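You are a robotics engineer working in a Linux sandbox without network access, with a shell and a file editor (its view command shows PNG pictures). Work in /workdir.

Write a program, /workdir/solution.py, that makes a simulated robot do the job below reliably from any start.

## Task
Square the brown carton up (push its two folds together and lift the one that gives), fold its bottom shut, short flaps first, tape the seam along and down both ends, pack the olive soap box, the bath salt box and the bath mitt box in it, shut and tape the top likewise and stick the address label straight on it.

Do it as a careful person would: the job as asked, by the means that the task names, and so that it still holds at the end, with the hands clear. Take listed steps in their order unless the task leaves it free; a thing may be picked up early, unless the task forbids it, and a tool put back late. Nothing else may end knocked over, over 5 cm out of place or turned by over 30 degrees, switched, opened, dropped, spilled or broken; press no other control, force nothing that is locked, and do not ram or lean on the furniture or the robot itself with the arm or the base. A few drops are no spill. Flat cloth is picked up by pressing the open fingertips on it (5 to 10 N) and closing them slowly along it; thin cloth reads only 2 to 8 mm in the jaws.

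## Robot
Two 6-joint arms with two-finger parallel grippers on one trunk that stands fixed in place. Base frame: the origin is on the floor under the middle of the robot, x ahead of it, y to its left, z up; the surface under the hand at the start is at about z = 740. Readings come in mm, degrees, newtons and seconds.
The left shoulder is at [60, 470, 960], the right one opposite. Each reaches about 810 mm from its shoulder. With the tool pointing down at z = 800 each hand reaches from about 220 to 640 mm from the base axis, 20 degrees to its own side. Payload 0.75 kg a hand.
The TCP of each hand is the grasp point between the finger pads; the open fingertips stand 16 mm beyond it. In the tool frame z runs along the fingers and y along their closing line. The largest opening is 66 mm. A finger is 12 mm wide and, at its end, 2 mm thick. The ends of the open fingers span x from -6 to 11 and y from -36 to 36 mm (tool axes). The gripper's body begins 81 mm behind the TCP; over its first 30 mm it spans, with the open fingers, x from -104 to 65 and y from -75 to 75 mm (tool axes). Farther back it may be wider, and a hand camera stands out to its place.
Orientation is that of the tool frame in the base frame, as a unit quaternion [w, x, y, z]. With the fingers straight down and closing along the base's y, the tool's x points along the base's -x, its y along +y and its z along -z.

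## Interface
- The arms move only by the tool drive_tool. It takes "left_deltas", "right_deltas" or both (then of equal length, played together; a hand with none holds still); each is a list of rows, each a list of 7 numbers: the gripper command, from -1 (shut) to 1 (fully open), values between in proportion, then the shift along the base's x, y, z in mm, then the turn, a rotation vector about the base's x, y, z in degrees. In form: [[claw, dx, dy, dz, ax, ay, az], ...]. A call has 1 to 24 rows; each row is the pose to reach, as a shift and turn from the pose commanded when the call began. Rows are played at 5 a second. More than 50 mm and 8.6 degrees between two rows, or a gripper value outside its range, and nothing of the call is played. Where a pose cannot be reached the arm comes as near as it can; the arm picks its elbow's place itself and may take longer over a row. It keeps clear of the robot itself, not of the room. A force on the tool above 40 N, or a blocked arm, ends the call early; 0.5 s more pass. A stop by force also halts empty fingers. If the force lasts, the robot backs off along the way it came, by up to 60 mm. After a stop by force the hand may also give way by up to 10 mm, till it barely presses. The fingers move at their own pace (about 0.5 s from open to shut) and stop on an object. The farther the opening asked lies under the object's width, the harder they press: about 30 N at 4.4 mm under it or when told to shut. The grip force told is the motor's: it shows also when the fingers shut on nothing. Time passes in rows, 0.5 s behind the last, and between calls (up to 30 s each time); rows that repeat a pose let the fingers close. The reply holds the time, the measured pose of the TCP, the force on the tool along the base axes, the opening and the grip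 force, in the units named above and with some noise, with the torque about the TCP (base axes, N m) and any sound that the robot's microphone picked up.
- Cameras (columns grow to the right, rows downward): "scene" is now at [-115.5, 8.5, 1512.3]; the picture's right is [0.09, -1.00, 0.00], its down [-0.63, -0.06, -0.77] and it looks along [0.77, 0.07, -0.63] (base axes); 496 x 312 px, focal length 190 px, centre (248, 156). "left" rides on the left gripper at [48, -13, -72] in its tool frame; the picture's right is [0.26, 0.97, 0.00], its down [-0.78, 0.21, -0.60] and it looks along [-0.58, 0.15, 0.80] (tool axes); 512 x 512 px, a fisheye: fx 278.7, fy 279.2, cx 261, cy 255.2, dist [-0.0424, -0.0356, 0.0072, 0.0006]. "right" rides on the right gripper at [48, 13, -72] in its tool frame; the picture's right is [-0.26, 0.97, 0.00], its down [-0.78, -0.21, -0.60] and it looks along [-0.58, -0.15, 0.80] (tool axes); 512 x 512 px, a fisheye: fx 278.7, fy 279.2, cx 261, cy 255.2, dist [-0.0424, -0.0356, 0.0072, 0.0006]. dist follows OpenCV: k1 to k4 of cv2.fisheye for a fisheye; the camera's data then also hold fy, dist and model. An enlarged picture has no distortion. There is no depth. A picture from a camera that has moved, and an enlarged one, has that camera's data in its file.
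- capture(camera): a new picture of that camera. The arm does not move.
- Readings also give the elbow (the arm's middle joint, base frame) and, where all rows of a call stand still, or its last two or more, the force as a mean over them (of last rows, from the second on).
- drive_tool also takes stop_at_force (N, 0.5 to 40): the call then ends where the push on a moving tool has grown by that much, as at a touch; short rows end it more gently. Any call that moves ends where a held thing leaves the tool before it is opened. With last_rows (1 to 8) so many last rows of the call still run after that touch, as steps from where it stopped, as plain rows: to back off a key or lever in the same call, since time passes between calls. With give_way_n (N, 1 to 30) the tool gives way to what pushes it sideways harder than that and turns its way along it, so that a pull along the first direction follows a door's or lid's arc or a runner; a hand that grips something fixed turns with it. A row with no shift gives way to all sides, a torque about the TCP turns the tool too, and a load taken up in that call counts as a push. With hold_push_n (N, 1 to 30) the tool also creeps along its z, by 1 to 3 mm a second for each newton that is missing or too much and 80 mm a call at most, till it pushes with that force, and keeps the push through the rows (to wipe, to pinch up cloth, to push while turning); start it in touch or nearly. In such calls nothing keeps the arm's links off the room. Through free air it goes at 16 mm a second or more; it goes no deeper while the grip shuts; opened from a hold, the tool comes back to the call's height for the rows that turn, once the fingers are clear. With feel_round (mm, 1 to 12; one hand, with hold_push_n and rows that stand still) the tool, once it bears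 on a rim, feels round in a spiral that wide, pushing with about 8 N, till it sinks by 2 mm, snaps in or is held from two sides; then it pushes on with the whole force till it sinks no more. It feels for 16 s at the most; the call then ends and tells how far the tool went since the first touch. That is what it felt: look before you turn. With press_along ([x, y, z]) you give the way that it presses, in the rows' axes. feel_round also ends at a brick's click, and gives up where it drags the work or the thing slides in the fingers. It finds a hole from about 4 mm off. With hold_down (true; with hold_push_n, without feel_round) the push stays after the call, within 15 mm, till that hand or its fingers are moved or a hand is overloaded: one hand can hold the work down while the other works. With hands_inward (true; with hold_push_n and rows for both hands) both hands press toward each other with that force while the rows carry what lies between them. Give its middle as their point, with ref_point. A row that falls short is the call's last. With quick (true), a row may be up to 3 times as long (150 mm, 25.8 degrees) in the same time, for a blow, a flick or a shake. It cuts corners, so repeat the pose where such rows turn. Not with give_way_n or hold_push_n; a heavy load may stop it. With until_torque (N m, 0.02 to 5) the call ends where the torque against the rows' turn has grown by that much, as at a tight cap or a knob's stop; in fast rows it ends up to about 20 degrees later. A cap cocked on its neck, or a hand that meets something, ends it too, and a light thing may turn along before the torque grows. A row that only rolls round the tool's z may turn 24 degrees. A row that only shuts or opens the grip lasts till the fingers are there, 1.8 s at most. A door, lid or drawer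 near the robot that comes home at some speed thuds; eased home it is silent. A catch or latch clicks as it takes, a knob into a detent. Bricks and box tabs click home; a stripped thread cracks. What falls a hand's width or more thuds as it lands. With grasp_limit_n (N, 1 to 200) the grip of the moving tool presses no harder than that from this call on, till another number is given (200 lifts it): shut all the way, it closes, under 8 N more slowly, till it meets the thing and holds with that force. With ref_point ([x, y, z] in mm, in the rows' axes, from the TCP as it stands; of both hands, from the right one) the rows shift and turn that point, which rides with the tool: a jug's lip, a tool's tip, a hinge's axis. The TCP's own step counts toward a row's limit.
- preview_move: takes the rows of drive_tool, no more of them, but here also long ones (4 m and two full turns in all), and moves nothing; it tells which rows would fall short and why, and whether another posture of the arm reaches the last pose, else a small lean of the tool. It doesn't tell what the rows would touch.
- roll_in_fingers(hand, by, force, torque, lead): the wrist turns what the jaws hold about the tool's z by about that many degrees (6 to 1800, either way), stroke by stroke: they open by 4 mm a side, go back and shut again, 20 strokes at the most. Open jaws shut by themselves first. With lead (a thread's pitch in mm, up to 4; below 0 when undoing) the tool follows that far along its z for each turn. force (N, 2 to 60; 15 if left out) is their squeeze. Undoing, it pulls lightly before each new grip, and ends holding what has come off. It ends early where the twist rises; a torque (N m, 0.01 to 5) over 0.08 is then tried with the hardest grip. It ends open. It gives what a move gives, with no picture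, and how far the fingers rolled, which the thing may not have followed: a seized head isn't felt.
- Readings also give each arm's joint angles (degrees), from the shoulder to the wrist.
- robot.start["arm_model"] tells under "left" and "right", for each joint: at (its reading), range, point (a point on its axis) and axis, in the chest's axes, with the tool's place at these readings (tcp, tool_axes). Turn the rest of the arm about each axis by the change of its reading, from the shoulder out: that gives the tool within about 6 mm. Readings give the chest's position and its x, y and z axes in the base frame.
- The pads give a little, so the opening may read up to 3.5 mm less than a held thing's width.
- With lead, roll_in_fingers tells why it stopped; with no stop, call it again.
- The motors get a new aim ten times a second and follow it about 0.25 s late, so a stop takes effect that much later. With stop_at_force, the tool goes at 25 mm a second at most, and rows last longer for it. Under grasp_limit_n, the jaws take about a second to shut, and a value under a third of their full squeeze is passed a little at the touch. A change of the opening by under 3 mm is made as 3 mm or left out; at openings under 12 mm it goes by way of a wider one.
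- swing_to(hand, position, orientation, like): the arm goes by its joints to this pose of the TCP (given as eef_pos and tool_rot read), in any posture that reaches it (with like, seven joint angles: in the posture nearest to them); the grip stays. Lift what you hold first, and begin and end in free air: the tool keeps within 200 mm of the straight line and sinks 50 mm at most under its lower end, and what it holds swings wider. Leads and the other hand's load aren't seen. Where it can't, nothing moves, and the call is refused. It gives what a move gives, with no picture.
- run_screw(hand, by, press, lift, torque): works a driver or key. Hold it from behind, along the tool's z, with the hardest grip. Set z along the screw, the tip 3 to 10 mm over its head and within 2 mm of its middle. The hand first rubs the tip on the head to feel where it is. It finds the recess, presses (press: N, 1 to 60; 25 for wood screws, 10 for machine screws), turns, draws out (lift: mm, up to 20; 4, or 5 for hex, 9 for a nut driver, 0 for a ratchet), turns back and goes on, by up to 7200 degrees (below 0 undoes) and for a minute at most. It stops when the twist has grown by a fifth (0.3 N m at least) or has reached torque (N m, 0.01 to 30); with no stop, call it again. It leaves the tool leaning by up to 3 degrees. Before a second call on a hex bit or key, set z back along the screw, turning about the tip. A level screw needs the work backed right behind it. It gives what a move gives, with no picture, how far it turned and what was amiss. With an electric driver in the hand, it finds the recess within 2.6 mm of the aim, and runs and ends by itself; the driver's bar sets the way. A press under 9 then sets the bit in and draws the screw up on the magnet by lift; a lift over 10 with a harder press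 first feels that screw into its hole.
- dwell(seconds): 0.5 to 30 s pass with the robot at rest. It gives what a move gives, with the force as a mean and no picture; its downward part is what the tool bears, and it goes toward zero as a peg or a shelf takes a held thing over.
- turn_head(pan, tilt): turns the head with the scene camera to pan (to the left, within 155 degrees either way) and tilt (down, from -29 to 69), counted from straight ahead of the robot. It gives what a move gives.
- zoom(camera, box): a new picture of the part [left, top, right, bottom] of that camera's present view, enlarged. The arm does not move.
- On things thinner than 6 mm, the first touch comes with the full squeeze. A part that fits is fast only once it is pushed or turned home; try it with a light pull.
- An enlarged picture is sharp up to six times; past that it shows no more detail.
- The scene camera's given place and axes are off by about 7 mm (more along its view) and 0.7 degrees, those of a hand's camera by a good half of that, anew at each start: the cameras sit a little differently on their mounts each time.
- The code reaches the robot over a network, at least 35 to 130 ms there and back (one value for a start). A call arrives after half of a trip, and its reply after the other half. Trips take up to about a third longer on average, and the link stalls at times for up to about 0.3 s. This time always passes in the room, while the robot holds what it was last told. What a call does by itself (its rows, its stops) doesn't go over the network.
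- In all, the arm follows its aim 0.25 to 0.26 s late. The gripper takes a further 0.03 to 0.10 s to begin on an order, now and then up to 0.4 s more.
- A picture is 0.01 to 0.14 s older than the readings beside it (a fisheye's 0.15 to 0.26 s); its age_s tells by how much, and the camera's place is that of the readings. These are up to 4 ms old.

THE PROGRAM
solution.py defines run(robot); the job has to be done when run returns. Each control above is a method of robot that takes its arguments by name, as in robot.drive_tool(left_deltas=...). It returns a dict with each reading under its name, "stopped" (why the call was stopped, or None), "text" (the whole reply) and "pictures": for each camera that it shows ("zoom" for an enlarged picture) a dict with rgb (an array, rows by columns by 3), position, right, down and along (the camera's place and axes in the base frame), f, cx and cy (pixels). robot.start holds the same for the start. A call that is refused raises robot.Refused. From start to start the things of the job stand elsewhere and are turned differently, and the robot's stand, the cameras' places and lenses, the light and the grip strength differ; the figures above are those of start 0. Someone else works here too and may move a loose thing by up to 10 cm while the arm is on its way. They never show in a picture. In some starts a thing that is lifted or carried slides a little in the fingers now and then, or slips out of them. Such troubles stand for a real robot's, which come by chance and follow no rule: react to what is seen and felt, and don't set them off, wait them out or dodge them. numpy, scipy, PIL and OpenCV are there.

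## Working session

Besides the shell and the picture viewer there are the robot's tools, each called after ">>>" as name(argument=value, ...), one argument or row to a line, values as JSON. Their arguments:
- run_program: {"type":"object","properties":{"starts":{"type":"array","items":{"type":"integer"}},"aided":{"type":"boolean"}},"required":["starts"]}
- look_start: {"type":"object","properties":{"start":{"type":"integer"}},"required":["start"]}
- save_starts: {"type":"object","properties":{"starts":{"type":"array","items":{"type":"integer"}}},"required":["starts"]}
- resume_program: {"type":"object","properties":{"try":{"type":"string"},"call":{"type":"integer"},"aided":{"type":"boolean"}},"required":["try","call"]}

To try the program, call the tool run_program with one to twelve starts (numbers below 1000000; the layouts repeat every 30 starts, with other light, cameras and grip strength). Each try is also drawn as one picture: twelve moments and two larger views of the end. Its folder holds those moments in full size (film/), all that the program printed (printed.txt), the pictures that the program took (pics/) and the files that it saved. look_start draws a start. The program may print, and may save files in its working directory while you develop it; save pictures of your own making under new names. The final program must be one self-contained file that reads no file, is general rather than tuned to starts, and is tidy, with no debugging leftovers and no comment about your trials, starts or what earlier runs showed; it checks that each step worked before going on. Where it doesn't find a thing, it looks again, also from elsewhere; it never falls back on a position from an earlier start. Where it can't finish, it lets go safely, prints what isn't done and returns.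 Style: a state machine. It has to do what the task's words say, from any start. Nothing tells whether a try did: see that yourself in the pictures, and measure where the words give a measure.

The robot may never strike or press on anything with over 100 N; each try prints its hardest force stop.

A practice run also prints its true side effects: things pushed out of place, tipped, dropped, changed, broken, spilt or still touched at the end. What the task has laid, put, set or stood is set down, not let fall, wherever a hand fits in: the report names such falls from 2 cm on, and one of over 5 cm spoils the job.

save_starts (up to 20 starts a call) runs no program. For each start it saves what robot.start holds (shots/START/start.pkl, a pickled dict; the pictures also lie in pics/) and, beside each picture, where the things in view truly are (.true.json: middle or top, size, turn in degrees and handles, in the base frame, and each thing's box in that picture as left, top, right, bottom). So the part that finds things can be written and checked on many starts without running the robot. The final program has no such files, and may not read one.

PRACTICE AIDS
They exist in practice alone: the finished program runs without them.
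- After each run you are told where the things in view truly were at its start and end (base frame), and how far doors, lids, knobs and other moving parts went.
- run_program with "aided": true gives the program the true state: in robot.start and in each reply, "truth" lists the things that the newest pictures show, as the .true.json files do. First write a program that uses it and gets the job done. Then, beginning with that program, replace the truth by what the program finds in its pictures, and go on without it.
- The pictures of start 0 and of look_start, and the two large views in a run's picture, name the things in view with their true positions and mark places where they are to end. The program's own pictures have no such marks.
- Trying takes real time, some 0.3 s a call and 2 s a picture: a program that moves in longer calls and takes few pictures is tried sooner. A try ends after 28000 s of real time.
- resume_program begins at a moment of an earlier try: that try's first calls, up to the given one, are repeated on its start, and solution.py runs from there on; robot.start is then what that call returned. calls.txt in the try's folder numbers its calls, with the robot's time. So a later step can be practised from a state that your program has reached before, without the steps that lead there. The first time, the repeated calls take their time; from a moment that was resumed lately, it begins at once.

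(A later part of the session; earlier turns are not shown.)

```bash
cd /workdir; sed -n 1,360p src/c_job.py
```

```text
# ---------------------------------------------------------------- the job

PARKED = {LEFT: vec(250, 650, 1100), RIGHT: vec(250, -650, 1100)}
SPRING_BACK, OVER_SQUARE = 54.0, 138.0
CREASE_TORQUE = 240.0
SEAM, TAPE_END = LENGTH + 2 * CARD, 55.0
SQUEEZE, SQUEEZE_OFFSET = 6.5, 29.0
GRIP_DEPTH, BOX_SQUEEZE = 13.0, 12.0
PICK_TILTS = [(3, 0), (12, 0), (20, 0), (10, 8), (20, 8), (30, 0), (30, 8), (10, 16), (20, 16), (30, 16), (40, 8), (20, 24), (35, 24)]
LABEL_GRASPS = [(pitch, aside, roll) for pitch in (25, 33, 42, 50) for aside in (18, 25, 10, 32) for roll in (90, -90)]
CARRY_TILTS = [(3, 0), (8, 5), (12, 10), (16, 15), (20, 20), (26, 25)]


def choose(arm, routes, beside=(), easy=EASY_BEND):
    """The first route that the arm follows with ease, or else the one that stretches it least.

    It has to keep clear of the other hand at the aims beside.
    """
    best, most = None, LEAST_BEND
    for route in routes:
        if all(hand_gap(aim, other) > 4 for other in beside for aim in route):
            bend = arm.least_bend(route)
            if bend >= easy:
                return route
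            if bend > most:
                best, most = route, bend
    if best is None:
        raise Trouble(f"the work is out of the {arm.side} arm's reach")
    return best


def crease_force(bend, radius):
    return CREASE_TORQUE / radius * float(np.clip(bend / SPRING_BACK, 0, 1))


def between(start, end, share, height=0.0):
    """Turn and new middle of a carton on its way from start to end."""
    return (turn_by(share * turn_between(start.axes, end.axes)),
            start.middle + share * (end.middle - start.middle) + height * EZ)


class Job:
    """The state machine: each state is a method that does one step and names the next."""

    def __init__(self, robot, eye=None):
        self.rig = Rig(robot)
        self.left, self.right = self.rig.arms
        self.eye = eye or Eye(robot)
        self.carton = self.lane = self.gun = None
        self.end = BOTTOM
        self.packed = []
        self.state = "survey"

    def step(self):
        self.state = getattr(self, self.state)()

    # ------------------------------------------------------------ moves that several states use

    def park(self, *arms):
        for arm in arms:
            self.rig.swing(arm, Aim(PARKED[arm.side], tool(0, 0), load=NO_LOAD))

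    def hover(self, arm, aim, height=110.0):
        """Swing in above aim, as high as the arm reaches."""
        above, = choose(arm, ([replace(aim, pos=aim.pos + EZ * height * share)]
                                       for share in (1, 0.8, 0.6, 0.4, 0)))
        self.rig.swing(arm, above)

    def arrive(self, arm, aim, height=110.0):
        self.hover(arm, aim, height)
        self.rig.go(arm, aim)

    def withdraw(self, arm, back, up):
        """Draw the hand back along its fingers and up, less far up where the arm would be stretched."""
        rig = self.rig
        away = arm.aim.pos - back * arm.aim.rot[:, 2]
        homeward = unit((arm.shoulder - away) * (1, 1, 0))
        rig.go(arm, *choose(arm, ([Aim(arm.aim.pos - 25 * arm.aim.rot[:, 2] + 8 * EZ, load=NO_LOAD), Aim(away + up * EZ + inward * homeward)]
                                  for inward in (0, 15, 30, 45))), step=14)

    def touch_down(self, arm, point, rot):
        """Lower the shut fingertips onto a level face at point; returns the height that they read there."""
        self.rig.go(arm, tip_at(point + 8 * EZ, rot))
        for depth in (2.5, 5, 7.5, 10, 12.5):
            self.rig.go(arm, tip_at(point - depth * EZ, rot), step=4, pause=1)
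            if arm.tip[2] - (point[2] - depth) > 2.5:
                return arm.tip[2]
        raise Trouble("the fingers found no surface")

    # ------------------------------------------------------------ squaring up

    def survey(self):
        self.park(self.left, self.right)
        self.eye.survey()
        self.carton = self.eye.flat_carton()
        self.lane = self.eye.lane()
        return "slide_flat"

    def slide_flat(self):
        """Draw the flat carton to where both hands can work on it."""
        rig, carton, goal = self.rig, self.carton, self.lane.flat_place()
        if norm(goal.middle - carton.middle) < 22 and norm(turn_between(carton.axes, goal.axes)) < 7:
            return "raise_flap"
        routes = {}
        for arm, along in ((self.left, -35), (self.right, 175)):
            spot = carton.point(along, 0, 8)
            path = [middle + spin @ (spot - carton.middle)
                    for spin, middle in (between(carton, goal, share) for share in np.linspace(0, 1, 6))]
            toward = bearing(path[3] - arm.shoulder)
            routes[arm] = choose(arm, ([tip_at(p, tool(toward, tilt, 90), grip=SHUT) for p in path]
                                        for tilt in (12, 22, 32, 40, 46)))
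        for arm, route in routes.items():
            self.arrive(arm, replace(route[0], pos=route[0].pos + 12 * EZ))
            drop = self.touch_down(arm, route[0].pos + TIP * route[0].rot[:, 2], route[0].rot) - TABLE - 11.5
            pull = 3 * unit(route[-1].pos - route[0].pos)
            routes[arm] = [replace(aim, pos=aim.pos + drop * EZ, load=wrench(min(i, 1) * pull - 7 * EZ))
                           for i, aim in enumerate(route)]
        rig.move(routes, step=8, pause=2)
        rig.relax(*rig.arms)
        rig.move({arm: Aim(arm.pos + 70 * EZ) for arm in rig.arms})
        self.park(*rig.arms)
        self.carton = self.eye.carton(goal)
        return "slide_flat"

    def raise_flap(self):
        """Hold the carton down and bend its upper bottom flap up, to bare the lower one."""
        rig, left, right, carton = self.rig, self.left, self.right, self.carton
        u, v, _ = carton.axes.T
        hold, = choose(right, ([tip_at(spot, tool(bearing(spot - right.shoulder) + 25, tilt), grip=SHUT)]
                                        for spot in (carton.point(along, 5, 20) for along in (80, 110, 140))
                                        for tilt in (35, 42, 48, 54)))
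        self.arrive(right, hold)
        self.touch_down(right, hold.pos + TIP * hold.rot[:, 2] - 11.5 * EZ, hold.rot)
        rig.press(right, -20 * EZ)

        hinge = carton.point(60, -HEIGHT / 2, 0)
        beside = hinge - (FLAP + 14) * v - CARD * EZ
        rot = choose(left, ([tip_at(beside, tool(bearing(v) + aside, tilt, 90))]
                                     for tilt in (44, 38, 32) for aside in (0, -15, -30)))[0].rot
        self.arrive(left, tip_at(beside + 18 * EZ, rot, grip=SHUT))
        hinge[2] = self.touch_down(left, beside + 1.4 * EZ, rot) - 1.4
        rig.go(left, tip_at(hinge - (FLAP + 12) * v + 8 * EZ, rot), step=4)
        rig.settle(left, tolerance=1.5)
        rig.go(left, tip_at(hinge - (FLAP - 6) * v + 8 * EZ, rot), tip_at(hinge - (FLAP - 6) * v + 8 * EZ, rot, 3 * v),
               tip_at(hinge - (FLAP - 6) * v + 3.6 * EZ, rot, 3 * v), step=3)
        hinge += v * ((left.tip - hinge) @ v + FLAP - 1)

        def arc(angle, radius, inward, onward):
            out, on = sin(angle) * EZ - cos(angle) * v, sin(angle) * v + cos(angle) * EZ
            return tip_at(hinge + 5.6 * EZ + radius * out, rot, onward * on - inward * out)

        rig.go(left, *(arc(a, FLAP - 5, 4, min(4, a / 4)) for a in (6, 15, 25, 35, 45, 60, 75, 90)), step=4)
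        rig.go(left, *(arc(a, FLAP - 9, 0, 0) for a in (75, 60, 45, 30)), step=7)
        rig.go(left, arc(25, FLAP + 16, 0, 0))
        rig.relax(right)
        rig.move({right: Aim(right.aim.pos + 90 * EZ), left: Aim(left.aim.pos + 60 * EZ)})
        self.carton = self.eye.carton(replace(carton, flaps={**carton.flaps, BACK_BOTTOM: -41.0}))
        return "open_carton"

    def shear(self, goal, hold=0):
        """Pin the front flap, push the right fold toward the left one and lift it, till the walls stand at goal."""
        rig, left, right, carton = self.rig, self.left, self.right, self.carton
        u, v, _ = carton.axes.T
        flat = carton.shear < 10
        spot = carton.point(62 if flat else 5, -HEIGHT / 2 - FLAP + 11, 1.4)
        before, *_ = choose(left, ([tip_at(spot - 24 * v + 22 * EZ, rot, grip=SHUT), tip_at(spot, rot)]
                                            for aside in (0, -12, -25, -38) for tilt in (46, 42, 38)
                                            for rot in [tool(bearing(v) + aside, tilt, 90)]))
        self.arrive(left, before)
        self.touch_down(left, spot, before.rot)
        rig.press(left, -18 * EZ)

        hinge = carton.point(LENGTH / 2, -34 if flat else -20, 0)

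        def arc(angle, radius, inward=0.0, onward=0.0):
            out, on = cos(angle) * u + sin(angle) * EZ, cos(angle) * EZ - sin(angle) * u
            toward = np.interp(angle, (10, 90), (bearing(-u), bearing(hinge - right.shoulder) + 15))
            rot = tool(toward, np.interp(angle, (2, 12, 60, 140), (7, 12, 35, 55)), 90)
            return tip_at(hinge + radius * out, rot, onward * on - inward * out, SHUT)

        def lift(angle):
            radius, inward, onward = (np.interp(angle, (30, 70), ends) for ends in ((WIDTH, WIDTH - 12), (6, 0), (2, 3)))
            return arc(angle - np.interp(angle, (0, 60), (0, 2)), radius, inward, onward)

        if flat:
            start = arc(0, WIDTH + 13)
            self.arrive(right, replace(start, pos=start.pos + 10 * EZ))
            hinge[2] = self.touch_down(right, hinge + (WIDTH + 13) * u - CARD * EZ, start.rot) + CARD
            rig.go(right, arc(0.4, WIDTH + 12), step=4)
            rig.settle(right)
            rig.go(right, arc(0.4, WIDTH), arc(0.4, WIDTH, 6), step=4)
            hinge += u * np.clip((right.tip - hinge) @ u - WIDTH - 2, -10, 10)
        else:
            self.arrive(right, arc(carton.shear - 8, WIDTH + 24 if carton.shear < 60 else WIDTH - 12))
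            rig.go(right, lift(carton.shear - 6), step=8)
        rig.go(right, *(lift(a) for a in np.linspace(carton.shear, goal, 12)[1:]), step=7, pause=2)
        if hold:
            rig.wait(hold)
        self.eye.note("pushed")
        rest = goal - SPRING_BACK
        rig.go(right, *(arc(a, WIDTH - 10) for a in np.linspace(goal, rest - 14, 6)[1:]), arc(rest - 14, WIDTH + 25), step=14)
        rig.relax(left)
        rig.go(left, tip_at(spot + 6 * EZ, before.rot), before)
        rig.move({right: Aim(right.aim.pos + 70 * EZ), left: Aim(left.aim.pos + 60 * EZ)})
        self.park(right)
        self.carton = self.eye.carton(replace(carton, shear=rest))

    def open_carton(self):
        self.shear(98)
        return "make_room"

    def carry_by_flap(self, flap, goal, lift):
        """Take the carton by a long flap and set it down as goal."""
        rig, left, carton = self.rig, self.left, self.carton
        hinge, along, out, normal = carton.flap_frame(flap)
        u = unit(along) * np.sign(along @ (hinge - left.shoulder))
        hinge = hinge + u * ((carton.middle - hinge) @ u)

        def route(splay, aside):
            rot = tool_along(-out * cos(splay) + u * sin(splay), normal)
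            point = hinge + 45 * out - aside * u

            def carried(share, height):
                spin, middle = between(carton, goal, share, height)
                return Aim(middle + spin @ (point - carton.middle), spin @ rot, SHUT)

            return [Aim(point - 55 * rot[:, 2], rot, jaws(46), NO_LOAD), Aim(point),
                    *(carried(share, lift) for share in np.linspace(0, 1, 7)), carried(1, min(lift, 8)), carried(1, -2)]

        before, grasp, *carried = choose(left, (route(splay, aside) for aside in (0, 25, 50)
                                                         for splay in (15, 8, 25, 0, 35)))
        self.arrive(left, before, 70)
        rig.go(left, grasp, step=14)
        rig.grip(left, SHUT)
        if not 0.8 < left.width < 8:
            raise Trouble("the flap is not between the fingers")
        rig.go(left, *carried[:-2], step=18, swivel=5)
        self.eye.note("carried")
        rig.go(left, *carried[-2:], step=6)
        rig.grip(left, jaws(30))
        rig.shift(left, -55 * left.aim.rot[:, 2], step=14)

    def make_room(self):
        goal = replace(self.carton, origin=self.lane.squaring_place(), axes=turn(EZ, -90))
        if norm(goal.origin - self.carton.origin) > 15:
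            self.carry_by_flap(BACK_BOTTOM, goal, 25)
            self.rig.shift(self.left, 40 * EZ)
            self.park(self.left)
            self.carton = self.eye.carton(goal)
        return "square"

    def square(self):
        self.shear(OVER_SQUARE, hold=28)
        return "stand_up"

    def stand_up(self):
        goal = self.carton.standing(*self.lane.taping_place(), bottom_up=True)
        self.carry_by_flap(BACK_BOTTOM, goal, 45)
        self.park(self.left)
        self.carton = self.eye.carton(goal)
        return "fold_short_flaps"

    # ------------------------------------------------------------ shutting

    def on_flap(self, flap, angle, radius, rot, push=1.0, shift=0.0):
        """Aim with the shut fingertips on a flap's outside, when it is folded by angle."""
        bent = replace(self.carton, flaps={flap: angle})
        hinge, _, out, normal = bent.flap_frame(flap)
        force = push * crease_force(angle - self.carton.flaps[flap], radius)
        corner = 6 * abs(rot[:, 0] @ normal) + 2 * abs(rot[:, 1] @ normal)
        return tip_at(hinge + radius * out + (CARD + corner) * normal + shift, rot, -force * normal, SHUT)

    @property
    def seam(self):
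        """Middle of the shut flaps' outside, the way that the tape runs, and the way across it to the far flap."""
        u = self.carton.axes[:, 0]
        run = u * np.sign(u @ heading(WORK_HEADING))
        return self.carton.middle + (HEIGHT / 2 + CARD) * EZ, run, np.cross(run, EZ)

    def flap_toward(self, direction):
        return max(((wall, self.end) for wall in range(4)), key=lambda flap: self.carton.wall_frame(flap[0])[2] @ direction)

    def short_fold(self, flap, goal, radii, leans, sideways, roll, shift=0.0):
        inward = -self.carton.wall_frame(flap[0])[2]
        return [self.on_flap(flap, angle, np.interp(angle, (40, 100), radii),
                             rolled(tool_leaning(inward, np.interp(angle, (30, 90), leans), sideways), roll), shift=shift)
                for angle in np.linspace(self.carton.flaps[flap] - 20, goal, 12)]

    def fold_short_flaps(self):
        """Both at once, so that the pushes cancel; then the open left hand takes both over."""
        rig, left, right = self.rig, self.left, self.right
        top, run, across = self.seam

        def holding(lean):
            rot = rolled(tool_leaning(-run, lean, -4), 180)
            low = top + 36 * across - 4 * run - 19 * EZ
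            return [tip_at(low + 22 * run + 70 * EZ, rot, grip=OPEN), tip_at(low + 22 * run + 4 * EZ, rot), tip_at(low, rot)]

        hold = choose(left, (holding(lean) for lean in (10, 13, 16, 19, 22, 26)))
        rights = choose(right, (self.short_fold(self.flap_toward(-run), 116, (46, 33), leans, sideways, 90, -aside * across)
                                for sideways, aside in ((0, 0), (-8, 0), (-16, 0), (-24, 10), (-32, 20), (-40, 25))
                                for leans in ((42, 45), (36, 45), (42, 50))), beside=hold)
        lefts = choose(left, (self.short_fold(self.flap_toward(run), 116, (46, 46), (32, 22), sideways, 180)
                                       for sideways in (0, -8, -16)))
        self.hover(left, lefts[0], 70)
        self.hover(right, rights[0], 70)
        rig.move({left: lefts[0], right: rights[0]})
        rig.move({left: lefts[1:], right: rights[1:]}, step=7)
        rig.move({left: Aim(load=NO_LOAD), right: Aim(load=wrench(-8 * EZ))})
        self.eye.note("folded")
        rig.go(left, Aim(left.aim.pos + 55 * EZ + 10 * run), hold[0], step=14)
        rig.settle(left, tolerance=2)
        rig.go(left, *hold[1:], step=8)
        self.eye.note("over")
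        rig.relax(right)
        rig.shift(right, 20 * EZ - 70 * right.aim.rot[:, 2], step=14)
        self.eye.note("held")
        return "fold_near_flap"

    def fold_near_flap(self):
        """The right fingertips press on the flap's edge, which keeps the carton on its feet, and lead it round."""
        rig, left, right = self.rig, self.left, self.right
        _, run, across = self.seam
        flap = self.flap_toward(-across)
        rest = self.carton.flaps[flap]

        def pose(angle, sideways, clear=0.0):
            hinge, _, out, normal = replace(self.carton, flaps={flap: angle}).flap_frame(flap)
            rot = rolled(tool_leaning(across, np.interp(angle, (0, 45, 80), (15, 25, 42)), sideways), -90)
            radius, squeeze = np.interp(angle, (45, 80), (FLAP + 1, 46)), np.interp(angle, (45, 70), (5, 0))
            point = hinge + (radius + clear) * out + np.interp(angle, (0, 45, 60), (1.7, 4, 7)) * normal - 55 * run
            force = -squeeze * out - crease_force(angle - rest, radius) * normal
            return tip_at(point, rot, force * (clear == 0), SHUT)

        fold = choose(right, ([pose(rest, sideways, 16), pose(rest, sideways, 0.1),
                                        *(pose(angle, sideways) for angle in np.linspace(rest, 89, 10))]
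                                       for sideways in (20, 28, 12, 36)), beside=[left.aim])
        self.arrive(right, fold[0], 60)
        rig.settle(right)
        rig.go(right, *fold[1:], step=5, pause=1)
        rig.press(right, -15 * EZ)
        self.withdraw(left, 80, 30)
        self.carton = self.eye.carton(replace(self.carton, flaps={**self.carton.flaps, flap: 90.0}))
        return "fold_far_flap"

    def fold_far_flap(self):
        """The right hand holds the carton by the shut flap while the left one pushes the last flap over."""
        rig, left, right = self.rig, self.left, self.right
        _, run, across = self.seam
        flap = self.flap_toward(across)
        rest = self.carton.flaps[flap]

        def pose(angle, sideways, shift):
            rot = rolled(tool_leaning(-across, np.interp(angle, (-50, 30), (78, 45)), sideways), -90)
            return self.on_flap(flap, angle, np.interp(angle, (0, 60), (60, 52)), rot, shift=shift * run)

        fold = choose(left, ([pose(angle, sideways, shift) for angle in (rest - 18, *np.linspace(rest, 89, 12))]
                                      for shift in (-15, 10, 35) for sideways in (15, 25, 35)), beside=[right.aim])
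```

```bash
cd /workdir; sed -n 360,700p src/c_job.py
```

```text
                                      for shift in (-15, 10, 35) for sideways in (15, 25, 35)), beside=[right.aim])
        self.arrive(left, replace(fold[0], pos=fold[0].pos - 45 * fold[0].rot[:, 2]), 90)
        rig.go(left, fold[0])
        braced = [Aim(load=right.aim.load - wrench(0.5 * (aim.load[:3] @ across) * across)) for aim in fold]
        rig.move({left: fold[1:], right: braced[1:]}, step=6, pause=2)
        for force in (11, 15, 19):
            rig.go(left, tip_at(fold[-1].pos + TIP * fold[-1].rot[:, 2], fold[-1].rot, -force * EZ), pause=2)
            if left.lag[2] > -5:
                break
        self.eye.note("shut")
        rig.wait(8)
        rig.relax(left, right)
        rig.move({arm: Aim(arm.aim.pos + 25 * EZ - 70 * arm.aim.rot[:, 2]) for arm in rig.arms}, step=14)
        self.carton = self.eye.carton(replace(self.carton, flaps={**self.carton.flaps, flap: 50.0}))
        self.park(left, right)
        return "take_gun"

    # ------------------------------------------------------------ taping

    def take_gun(self):
        rig, right = self.rig, self.right
        self.gun = gun = self.eye.gun()
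        grasp = tip_at(gun.origin + gun.axes @ GUN_GRASP, gun.axes @ tool(0, GUN_TILT, 180), grip=jaws(50))
        self.arrive(right, replace(grasp, pos=grasp.pos - 55 * grasp.rot[:, 2]), 70)
        rig.settle(right, tolerance=1.5)
        rig.go(right, grasp, step=10)
        rig.grip(right, SHUT)
        if not 16 < right.width < 26:
            raise Trouble("the tape gun's handle is not between the fingers")
        gun.hand_pos, gun.hand_rot = gun.axes.T @ (right.pos - gun.origin), gun.axes.T @ right.rot
        rig.go(right, *(gun.tipped(angle) for angle in np.linspace(5, 65, 7)), step=14, swivel=5)
        rig.go(right, gun.tipped(65, 25), self.gun_lifted(), step=20)
        rig.go(right, self.gun_ready())
        self.eye.note_gun(self)
        return "hold_flaps"

    def gun_lifted(self):
        aim = self.gun.tipped(65, 110)
        homeward = unit((self.right.shoulder - aim.pos) * (1, 1, 0))
        return choose(self.right, ([replace(aim, pos=aim.pos + inward * homeward)] for inward in (0, 15, 30, 45)), easy=64)[0]

    def hold_flaps(self):
        """The left hand presses both long flaps flat, with a finger on each."""
        rig, left = self.rig, self.left
        top, run, across = self.seam
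        spot = top + 45 * run + 2 * across
        above, flat = choose(left, ([tip_at(spot + 75 * EZ, rot, grip=OPEN), tip_at(spot + 2 * EZ, rot, -12 * EZ)]
                                             for lean in (30, 24, 36) for roll in (0, 180)
                                             for rot in [rolled(tool_leaning(-run, lean, closing=across), roll)]))
        self.arrive(left, above, 50)
        rig.settle(left, tolerance=2)
        rig.go(left, flat, step=9, pause=2)
        self.carton = self.eye.carton(self.carton)
        return "tape_first_end"

    def roller_at(self, along, height, lean, onward=0.0, down=0.0):
        """Aim with the roller's axle along the seam from its first end and above it, pushing onward and down."""
        top, run, _ = self.seam
        return self.gun.hanging(top + (along - SEAM / 2) * run + height * EZ, run, lean, onward * run - down * EZ)

    def gun_ready(self):
        return self.roller_at(-60, 25, 5)

    def tape_first_end(self):
        """Press the tape on the end wall, roll it up the wall and lead it over the edge."""
        rig, right, at = self.rig, self.right, self.roller_at
        wall = -ROLLER_RADIUS
        rig.go(right, at(wall - 30, -TAPE_END, 3), step=12)
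        rig.settle(right, tolerance=2)
        rig.go(right, at(wall, -TAPE_END, 3), at(wall, -TAPE_END, 3, 6), step=5, pause=2)
        for height in (-45, -35, -25, -15, -5):
            rig.go(right, at(wall, height, 3, 6), step=3)
        rig.go(right, at(wall, 4, 3, 2), at(wall + 4, ROLLER_RADIUS + 4, 0), at(10, ROLLER_RADIUS + 4, -5, 1),
               at(14, ROLLER_RADIUS, -5, 1, 6), at(85, ROLLER_RADIUS, -15, 1, 6), step=4.5)
        self.eye.note_gun(self)
        return "tape_seam"

    def tape_seam(self):
        """The left hand makes way and holds the carton from the side, while the roller runs on to the far edge."""
        rig, left, right, at = self.rig, self.left, self.right, self.roller_at
        top, run, across = self.seam
        rig.relax(left)
        rig.shift(left, 20 * EZ - 50 * left.aim.rot[:, 2], step=10)
        spot = top + 52 * across - 5 * run
        above, flat = choose(left, ([tip_at(spot + 25 * EZ, rot, grip=OPEN), tip_at(spot + 3 * EZ, rot, -14 * EZ)]
                                             for lean in (60, 55, 50) for sideways in (0, 10, 20)
                                             for rot in [rolled(tool_leaning(-across, lean, sideways), 90)]))
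        rig.go(left, Aim(left.aim.pos + 60 * across + 20 * run), replace(above, pos=above.pos + 40 * across), above)
        rig.go(left, flat, step=6, pause=1)
        rig.go(right, at(SEAM - 7, ROLLER_RADIUS, -10, 1, 6), step=4, pause=1)
        self.eye.note_gun(self)
        return "tape_last_end"

    def tape_last_end(self):
        """Lead the tape over the edge and roll it down the end wall."""
        rig, right, at = self.rig, self.right, self.roller_at
        wall = SEAM + ROLLER_RADIUS
        route = choose(right, ([at(wall + 5, ROLLER_RADIUS, -5), at(wall + 20, 8, 30), at(wall + 24, -5, lean), at(wall + 24, -24, lean),
                                at(wall + 6, -24, lean), at(wall + 6, -24, lean, -7), at(wall + 6, -52, lean, -7)]
                               for lean in (67, 64, 61, 58)), easy=58)
        rig.go(right, *route[:4], step=10, swivel=4)
        rig.go(right, *route[4:6], step=4, pause=2)
        rig.go(right, route[6], step=2.5, pause=1)
        self.eye.note_gun(self)
        return "cut_tape"

    def cut_tape(self):
        rig, right, at = self.rig, self.right, self.roller_at
        wall = SEAM + ROLLER_RADIUS
        rig.go(right, at(wall + 28, -TAPE_END - 5, 54), at(wall + 45, -TAPE_END, 30), at(wall + 50, 60, 0), step=10)
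        rig.go(right, at(SEAM - 60, 60, -20), self.gun_ready(), step=20)
        return "return_gun"

    def return_gun(self):
        rig, left, right, gun = self.rig, self.left, self.right, self.gun
        rig.relax(left)
        rig.shift(left, 40 * EZ - 50 * left.aim.rot[:, 2], step=14)
        rig.go(right, self.gun_lifted(), step=20)
        rig.go(right, gun.tipped(65, 25), gun.tipped(65), step=10)
        rig.go(right, *(gun.tipped(angle) for angle in np.linspace(60, 0, 7)), step=12, swivel=5)
        rig.relax(right)
        rig.grip(right, jaws(50))
        rig.shift(right, -60 * right.aim.rot[:, 2], step=14)
        rig.shift(right, 60 * EZ)
        self.park(left, right)
        self.carton = self.eye.carton(replace(self.carton, flaps={**self.carton.flaps, **{(w, self.end): 90.0 for w in range(4)}}))
        return "turn_over" if self.end == BOTTOM else "take_label"

    # ------------------------------------------------------------ packing

    def turn_over(self):
        """Both hands squeeze the long walls near the open end, lift the carton and roll it over between them."""
        rig, carton = self.rig, self.carton
        _, run, across = self.seam
        start = carton.middle - SQUEEZE_OFFSET * EZ
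        spot, direction = self.lane.turning_place()
        end = vec(spot[0], spot[1], TABLE + CARD + HEIGHT / 2 + SQUEEZE_OFFSET + 5)
        swing = wrap(direction - bearing(run), 180)

        def route(inward, roll):
            def pose(share, height, clear=0.0, force=SQUEEZE, dip=8):
                toward = turn(EZ, share * swing) @ inward
                rot = rolled(tool_along(cos(dip) * toward - sin(dip) * EZ, np.cross(EZ, toward)), (share - 0.5) * roll * (inward @ across))
                centre = np.append((start + share * (end - start))[:2], height)
                return tip_at(centre - toward * (WIDTH / 2 + CARD + clear), rot, force * toward, SHUT)

            high, steep = TABLE + 170, 26
            return [pose(0, start[2] + 90, 28, 0, steep), pose(0, start[2], 18, 0, steep), pose(0, start[2], 0, 0, steep),
                    pose(0, start[2], dip=steep), pose(0, start[2] + 20, dip=steep),
                    *(pose(share, high) for share in np.linspace(0, 1, 16)), pose(1, end[2] + 14, dip=steep),
                    pose(1, end[2], dip=steep), pose(1, end[2], 0, 0, steep), pose(1, end[2] + 5, 20, 0, steep),
                    pose(1, end[2] + 110, 28, 0, steep)]

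        for roll in (180, -180):
            routes = {self.left: route(-across, roll), self.right: route(across, roll)}
            signs = {arm: [sign for sign in (1, -1) if arm.least_bend(aims, sign) > LEAST_BEND] for arm, aims in routes.items()}
            if all(signs.values()):
                break
        else:
            [why(arm, aims[:5]+aims[-6:], arm.solve(aims[0].pos, aims[0].rot, flex_sign=-1)) for arm, aims in routes.items()]
            raise Trouble("the carton cannot be turned over where it stands")
        for arm, aims in routes.items():
            rig.swing(arm, aims[0], signs[arm][0])

        def part(first, last, **options):
            rig.move({arm: aims[first:last] for arm, aims in routes.items()}, **options)

        part(1, 2, step=16)
        rig.settle(*rig.arms, tolerance=2)
        part(2, 4, step=5, pause=1)
        part(4, 6, step=10, swivel=3)
        self.eye.note("lifted")
        part(6, 13, step=14)
        self.eye.note("half")
        part(13, -4, step=14)
        self.eye.note("over")
        part(-4, -2, step=4, pause=1)
        part(-2, None, step=14)
        self.park(*rig.arms)
        self.end = TOP
        spin = turn(EZ, swing) @ turn(across, 180)
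        middle = vec(spot[0], spot[1], TABLE + CARD + HEIGHT / 2)
        self.carton = self.eye.carton(replace(carton, origin=middle + spin @ (carton.origin - carton.middle), axes=spin @ carton.axes))
        return "draw_near"

    def draw_near(self):
        """Slide the open carton to where the left hand can reach straight down into it."""
        spot, direction = self.lane.packing_place()
        _, run, across = self.seam
        goal = self.carton.moved(spot, wrap(direction - bearing(run), 180))
        if norm(goal.middle - self.carton.middle) > 14 or norm(turn_between(self.carton.axes, goal.axes)) > 6:
            self.carry_by_flap(self.flap_toward(across), goal, 2)
            self.park(self.left)
            self.carton = self.eye.carton(goal)
        return "pack"

    def pack(self):
        """Take the next box by its top, so that the hand need not go down between the flaps, and set it in."""
        rig, left = self.rig, self.left
        box = self.eye.box(BOXES[len(self.packed)])
        top, run, across = self.seam
        length, thickness, height = box.kind.size
        outward = unit((box.top - left.shoulder) * (1, 1, 0))
        along = heading(box.yaw) * np.sign(heading(box.yaw) @ outward)
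        spot = box.top - GRIP_DEPTH * EZ + (length - 55) / 3 * along

        def pitched(direction, pitch, bank, away):
            return turn(direction, bank * np.sign(np.cross(EZ, direction) @ away)) @ tool(bearing(direction), pitch)

        above, grasp = choose(left, ([tip_at(spot + 45 * EZ, rot, grip=OPEN), tip_at(spot, rot)]
                                     for pitch, bank in PICK_TILTS for rot in [pitched(along, pitch, bank, outward)]))
        self.arrive(left, above, 60)
        rig.go(left, grasp, step=10)
        rig.settle(left, tolerance=2)
        rig.grip(left, SHUT, grasp_limit_n=BOX_SQUEEZE)
        if not thickness - 5 < left.width < thickness + 4:
            raise Trouble(f"the {box.kind.name} is not between the fingers")

        def over_slot(z, aside, pitch, bank):
            point = self.carton.middle - box.kind.slot * run - aside * across
            return tip_at(np.append(point[:2], z), pitched(-across, pitch, bank, -run), 1.5 * EZ)

        rim, floor = top[2] + FLAP, TABLE + 2 * CARD + height - GRIP_DEPTH
        high, = choose(left, ([over_slot(rim + height + 2, 16 - pitch / 2, pitch, bank)] for pitch, bank in CARRY_TILTS))
        low, = choose(left, ([over_slot(rim - 68, 20, pitch, bank)] for pitch, bank in box.kind.tilts), easy=50)
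        beside = replace(high, pos=high.pos + 150 * across)
        rig.go(left, tip_at(spot + 20 * EZ, grasp.rot, 1.5 * EZ), step=8)
        lifted = tip_at(spot + 85 * EZ - 25 * outward, grasp.rot, 1.5 * EZ)
        midway = (lifted.pos + beside.pos) / 2 + 25 * EZ
        rig.go(left, lifted, Aim(midway, tool(bearing(midway - left.shoulder), 20)), beside, high, step=22)
        rig.go(left, low, step=10, swivel=3)
        rig.settle(left, tolerance=2)
        print("tip", left.tip, np.round(left.planned))
        while left.aim.pos[2] + TIP > floor - 5 and left.lag[2] > -6:
            rig.shift(left, -7 * EZ, step=3.5)
        self.eye.note_box(self, box)
        rig.relax(left)
        rig.grip(left, jaws(thickness + 12), grasp_limit_n=200)
        rig.go(left, *(replace(aim, load=NO_LOAD) for aim in (low, high, beside)), step=16, swivel=4)
        self.eye.note_box(self, box)
        self.packed.append(box.kind)
        self.carton = self.eye.carton(self.carton)
        return "pack" if len(self.packed) < len(BOXES) else "fold_short_flaps"

    # ------------------------------------------------------------ labelling

    def label_place(self):
        """Where the label belongs: on the near flap, along the seam."""
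        top, run, across = self.seam
        return Label(top - (WIDTH / 4 + 1) * across + np.clip(top[0] - 380, -28, 28) * run, -run)

    def take_label(self):
        """Pinch the end that stands out from the feeder and draw the label off."""
        rig, right = self.rig, self.right
        label, place = self.eye.label(), self.label_place()

        def route(grasp):
            pinch = label.pinched(grasp)
            back = pinch.pos - 38 * label.along
            return [Aim(back + 8 * EZ, pinch.rot, jaws(22), NO_LOAD), Aim(pinch.pos), Aim(back - 45 * label.along + 12 * EZ),
                    Aim(back - 25 * label.along + 110 * EZ)]

        for grasp, sign in ((g, s) for g in LABEL_GRASPS for s in (1, -1)):
            laid = place.pinched(grasp)
            if min(right.least_bend(route(grasp), sign), right.least_bend([replace(laid, pos=laid.pos + 90 * EZ), laid, Aim(laid.pos - 25 * place.along + 8 * EZ)], sign)) > 50:
                break
        else:
            raise Trouble("the label is out of reach")
        before, pinch, off, high = route(grasp)
        print(grasp, sign)
        rig.swing(right, replace(before, pos=before.pos + 70 * EZ), sign)
        rig.go(right, before)
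        rig.settle(right, tolerance=1.5)
        rig.go(right, pinch, step=8)
        rig.settle(right, tolerance=1.5)
        self.eye.note_label(self)
        rig.grip(right, SHUT)
        self.eye.note_label(self)
        rig.go(right, off, step=6)
        self.eye.note_label(self)
        rig.go(right, high, step=16)
        self.eye.note_label(self)
        self.label_grasp, self.label_sign = grasp, sign
        return "lay_label"

    def lay_label(self):
        rig, left, right = self.rig, self.left, self.right
        top, run, across = self.seam
        place = self.label_place()
        laid = place.pinched(self.label_grasp)
        rig.swing(right, replace(laid, pos=laid.pos + 90 * EZ), self.label_sign)
        rig.settle(right, tolerance=1.5)
        self.eye.note_label(self)
        rig.go(right, Aim(laid.pos + 45 * EZ + 8 * place.along), step=8)
        self.eye.note_label(self)
        rig.go(right, Aim(laid.pos + 25 * EZ + 3 * place.along), Aim(laid.pos + 6 * EZ), step=4)
        self.eye.note_label(self)
        return "press_label"

    def press_label(self):
        """The left hand pins the far end while the right one lets go."""
        rig, left, right = self.rig, self.left, self.right
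        top, run, across = self.seam
        place = self.label_place()
        spot = place.middle + 22 * place.along + 8 * across
        above, on = choose(left, ([tip_at(spot + 40 * EZ, rot, grip=jaws(24)), tip_at(spot + 2 * EZ, rot, -6 * EZ)]
                                  for lean in (45, 35, 52) for sideways in (0, -10, 10, -20)
                                  for rot in [tool_leaning(-across, lean, sideways, closing=run)]), beside=[right.aim])
        self.arrive(left, above, 50)
        rig.go(left, on, step=6, pause=1)
        self.eye.note_label(self)
        rig.grip(right, jaws(10))
        rig.shift(right, -25 * place.along + 3 * EZ, step=3)
        self.eye.note_label(self)
        rig.shift(right, 70 * EZ)
        rig.go(left, replace(above, load=NO_LOAD))
        self.park(left)
        return "smooth_label"

    def smooth_label(self):
        rig, right = self.rig, self.right
        place = self.label_place()
        spots = [place.middle + along * place.along for along in (-36, -12, 12, 36)]
        closing = np.cross(EZ, place.along)
        dabs = choose(right, ([tip_at(spot + height * EZ, rot, -force * EZ, jaws(30)) for spot in spots for height, force in ((14, 0), (1, 7), (14, 0))]
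                              for tilt, roll in ((0, 0), (0, 180), (6, 0)) for rot in [rolled(tool_leaning(closing, tilt), roll)]))
        self.arrive(right, dabs[0], 60)
        rig.go(right, *dabs, step=7)
        self.withdraw(right, 50, 30)
        self.park(right)
        self.eye.note_label(self)
        return None
```

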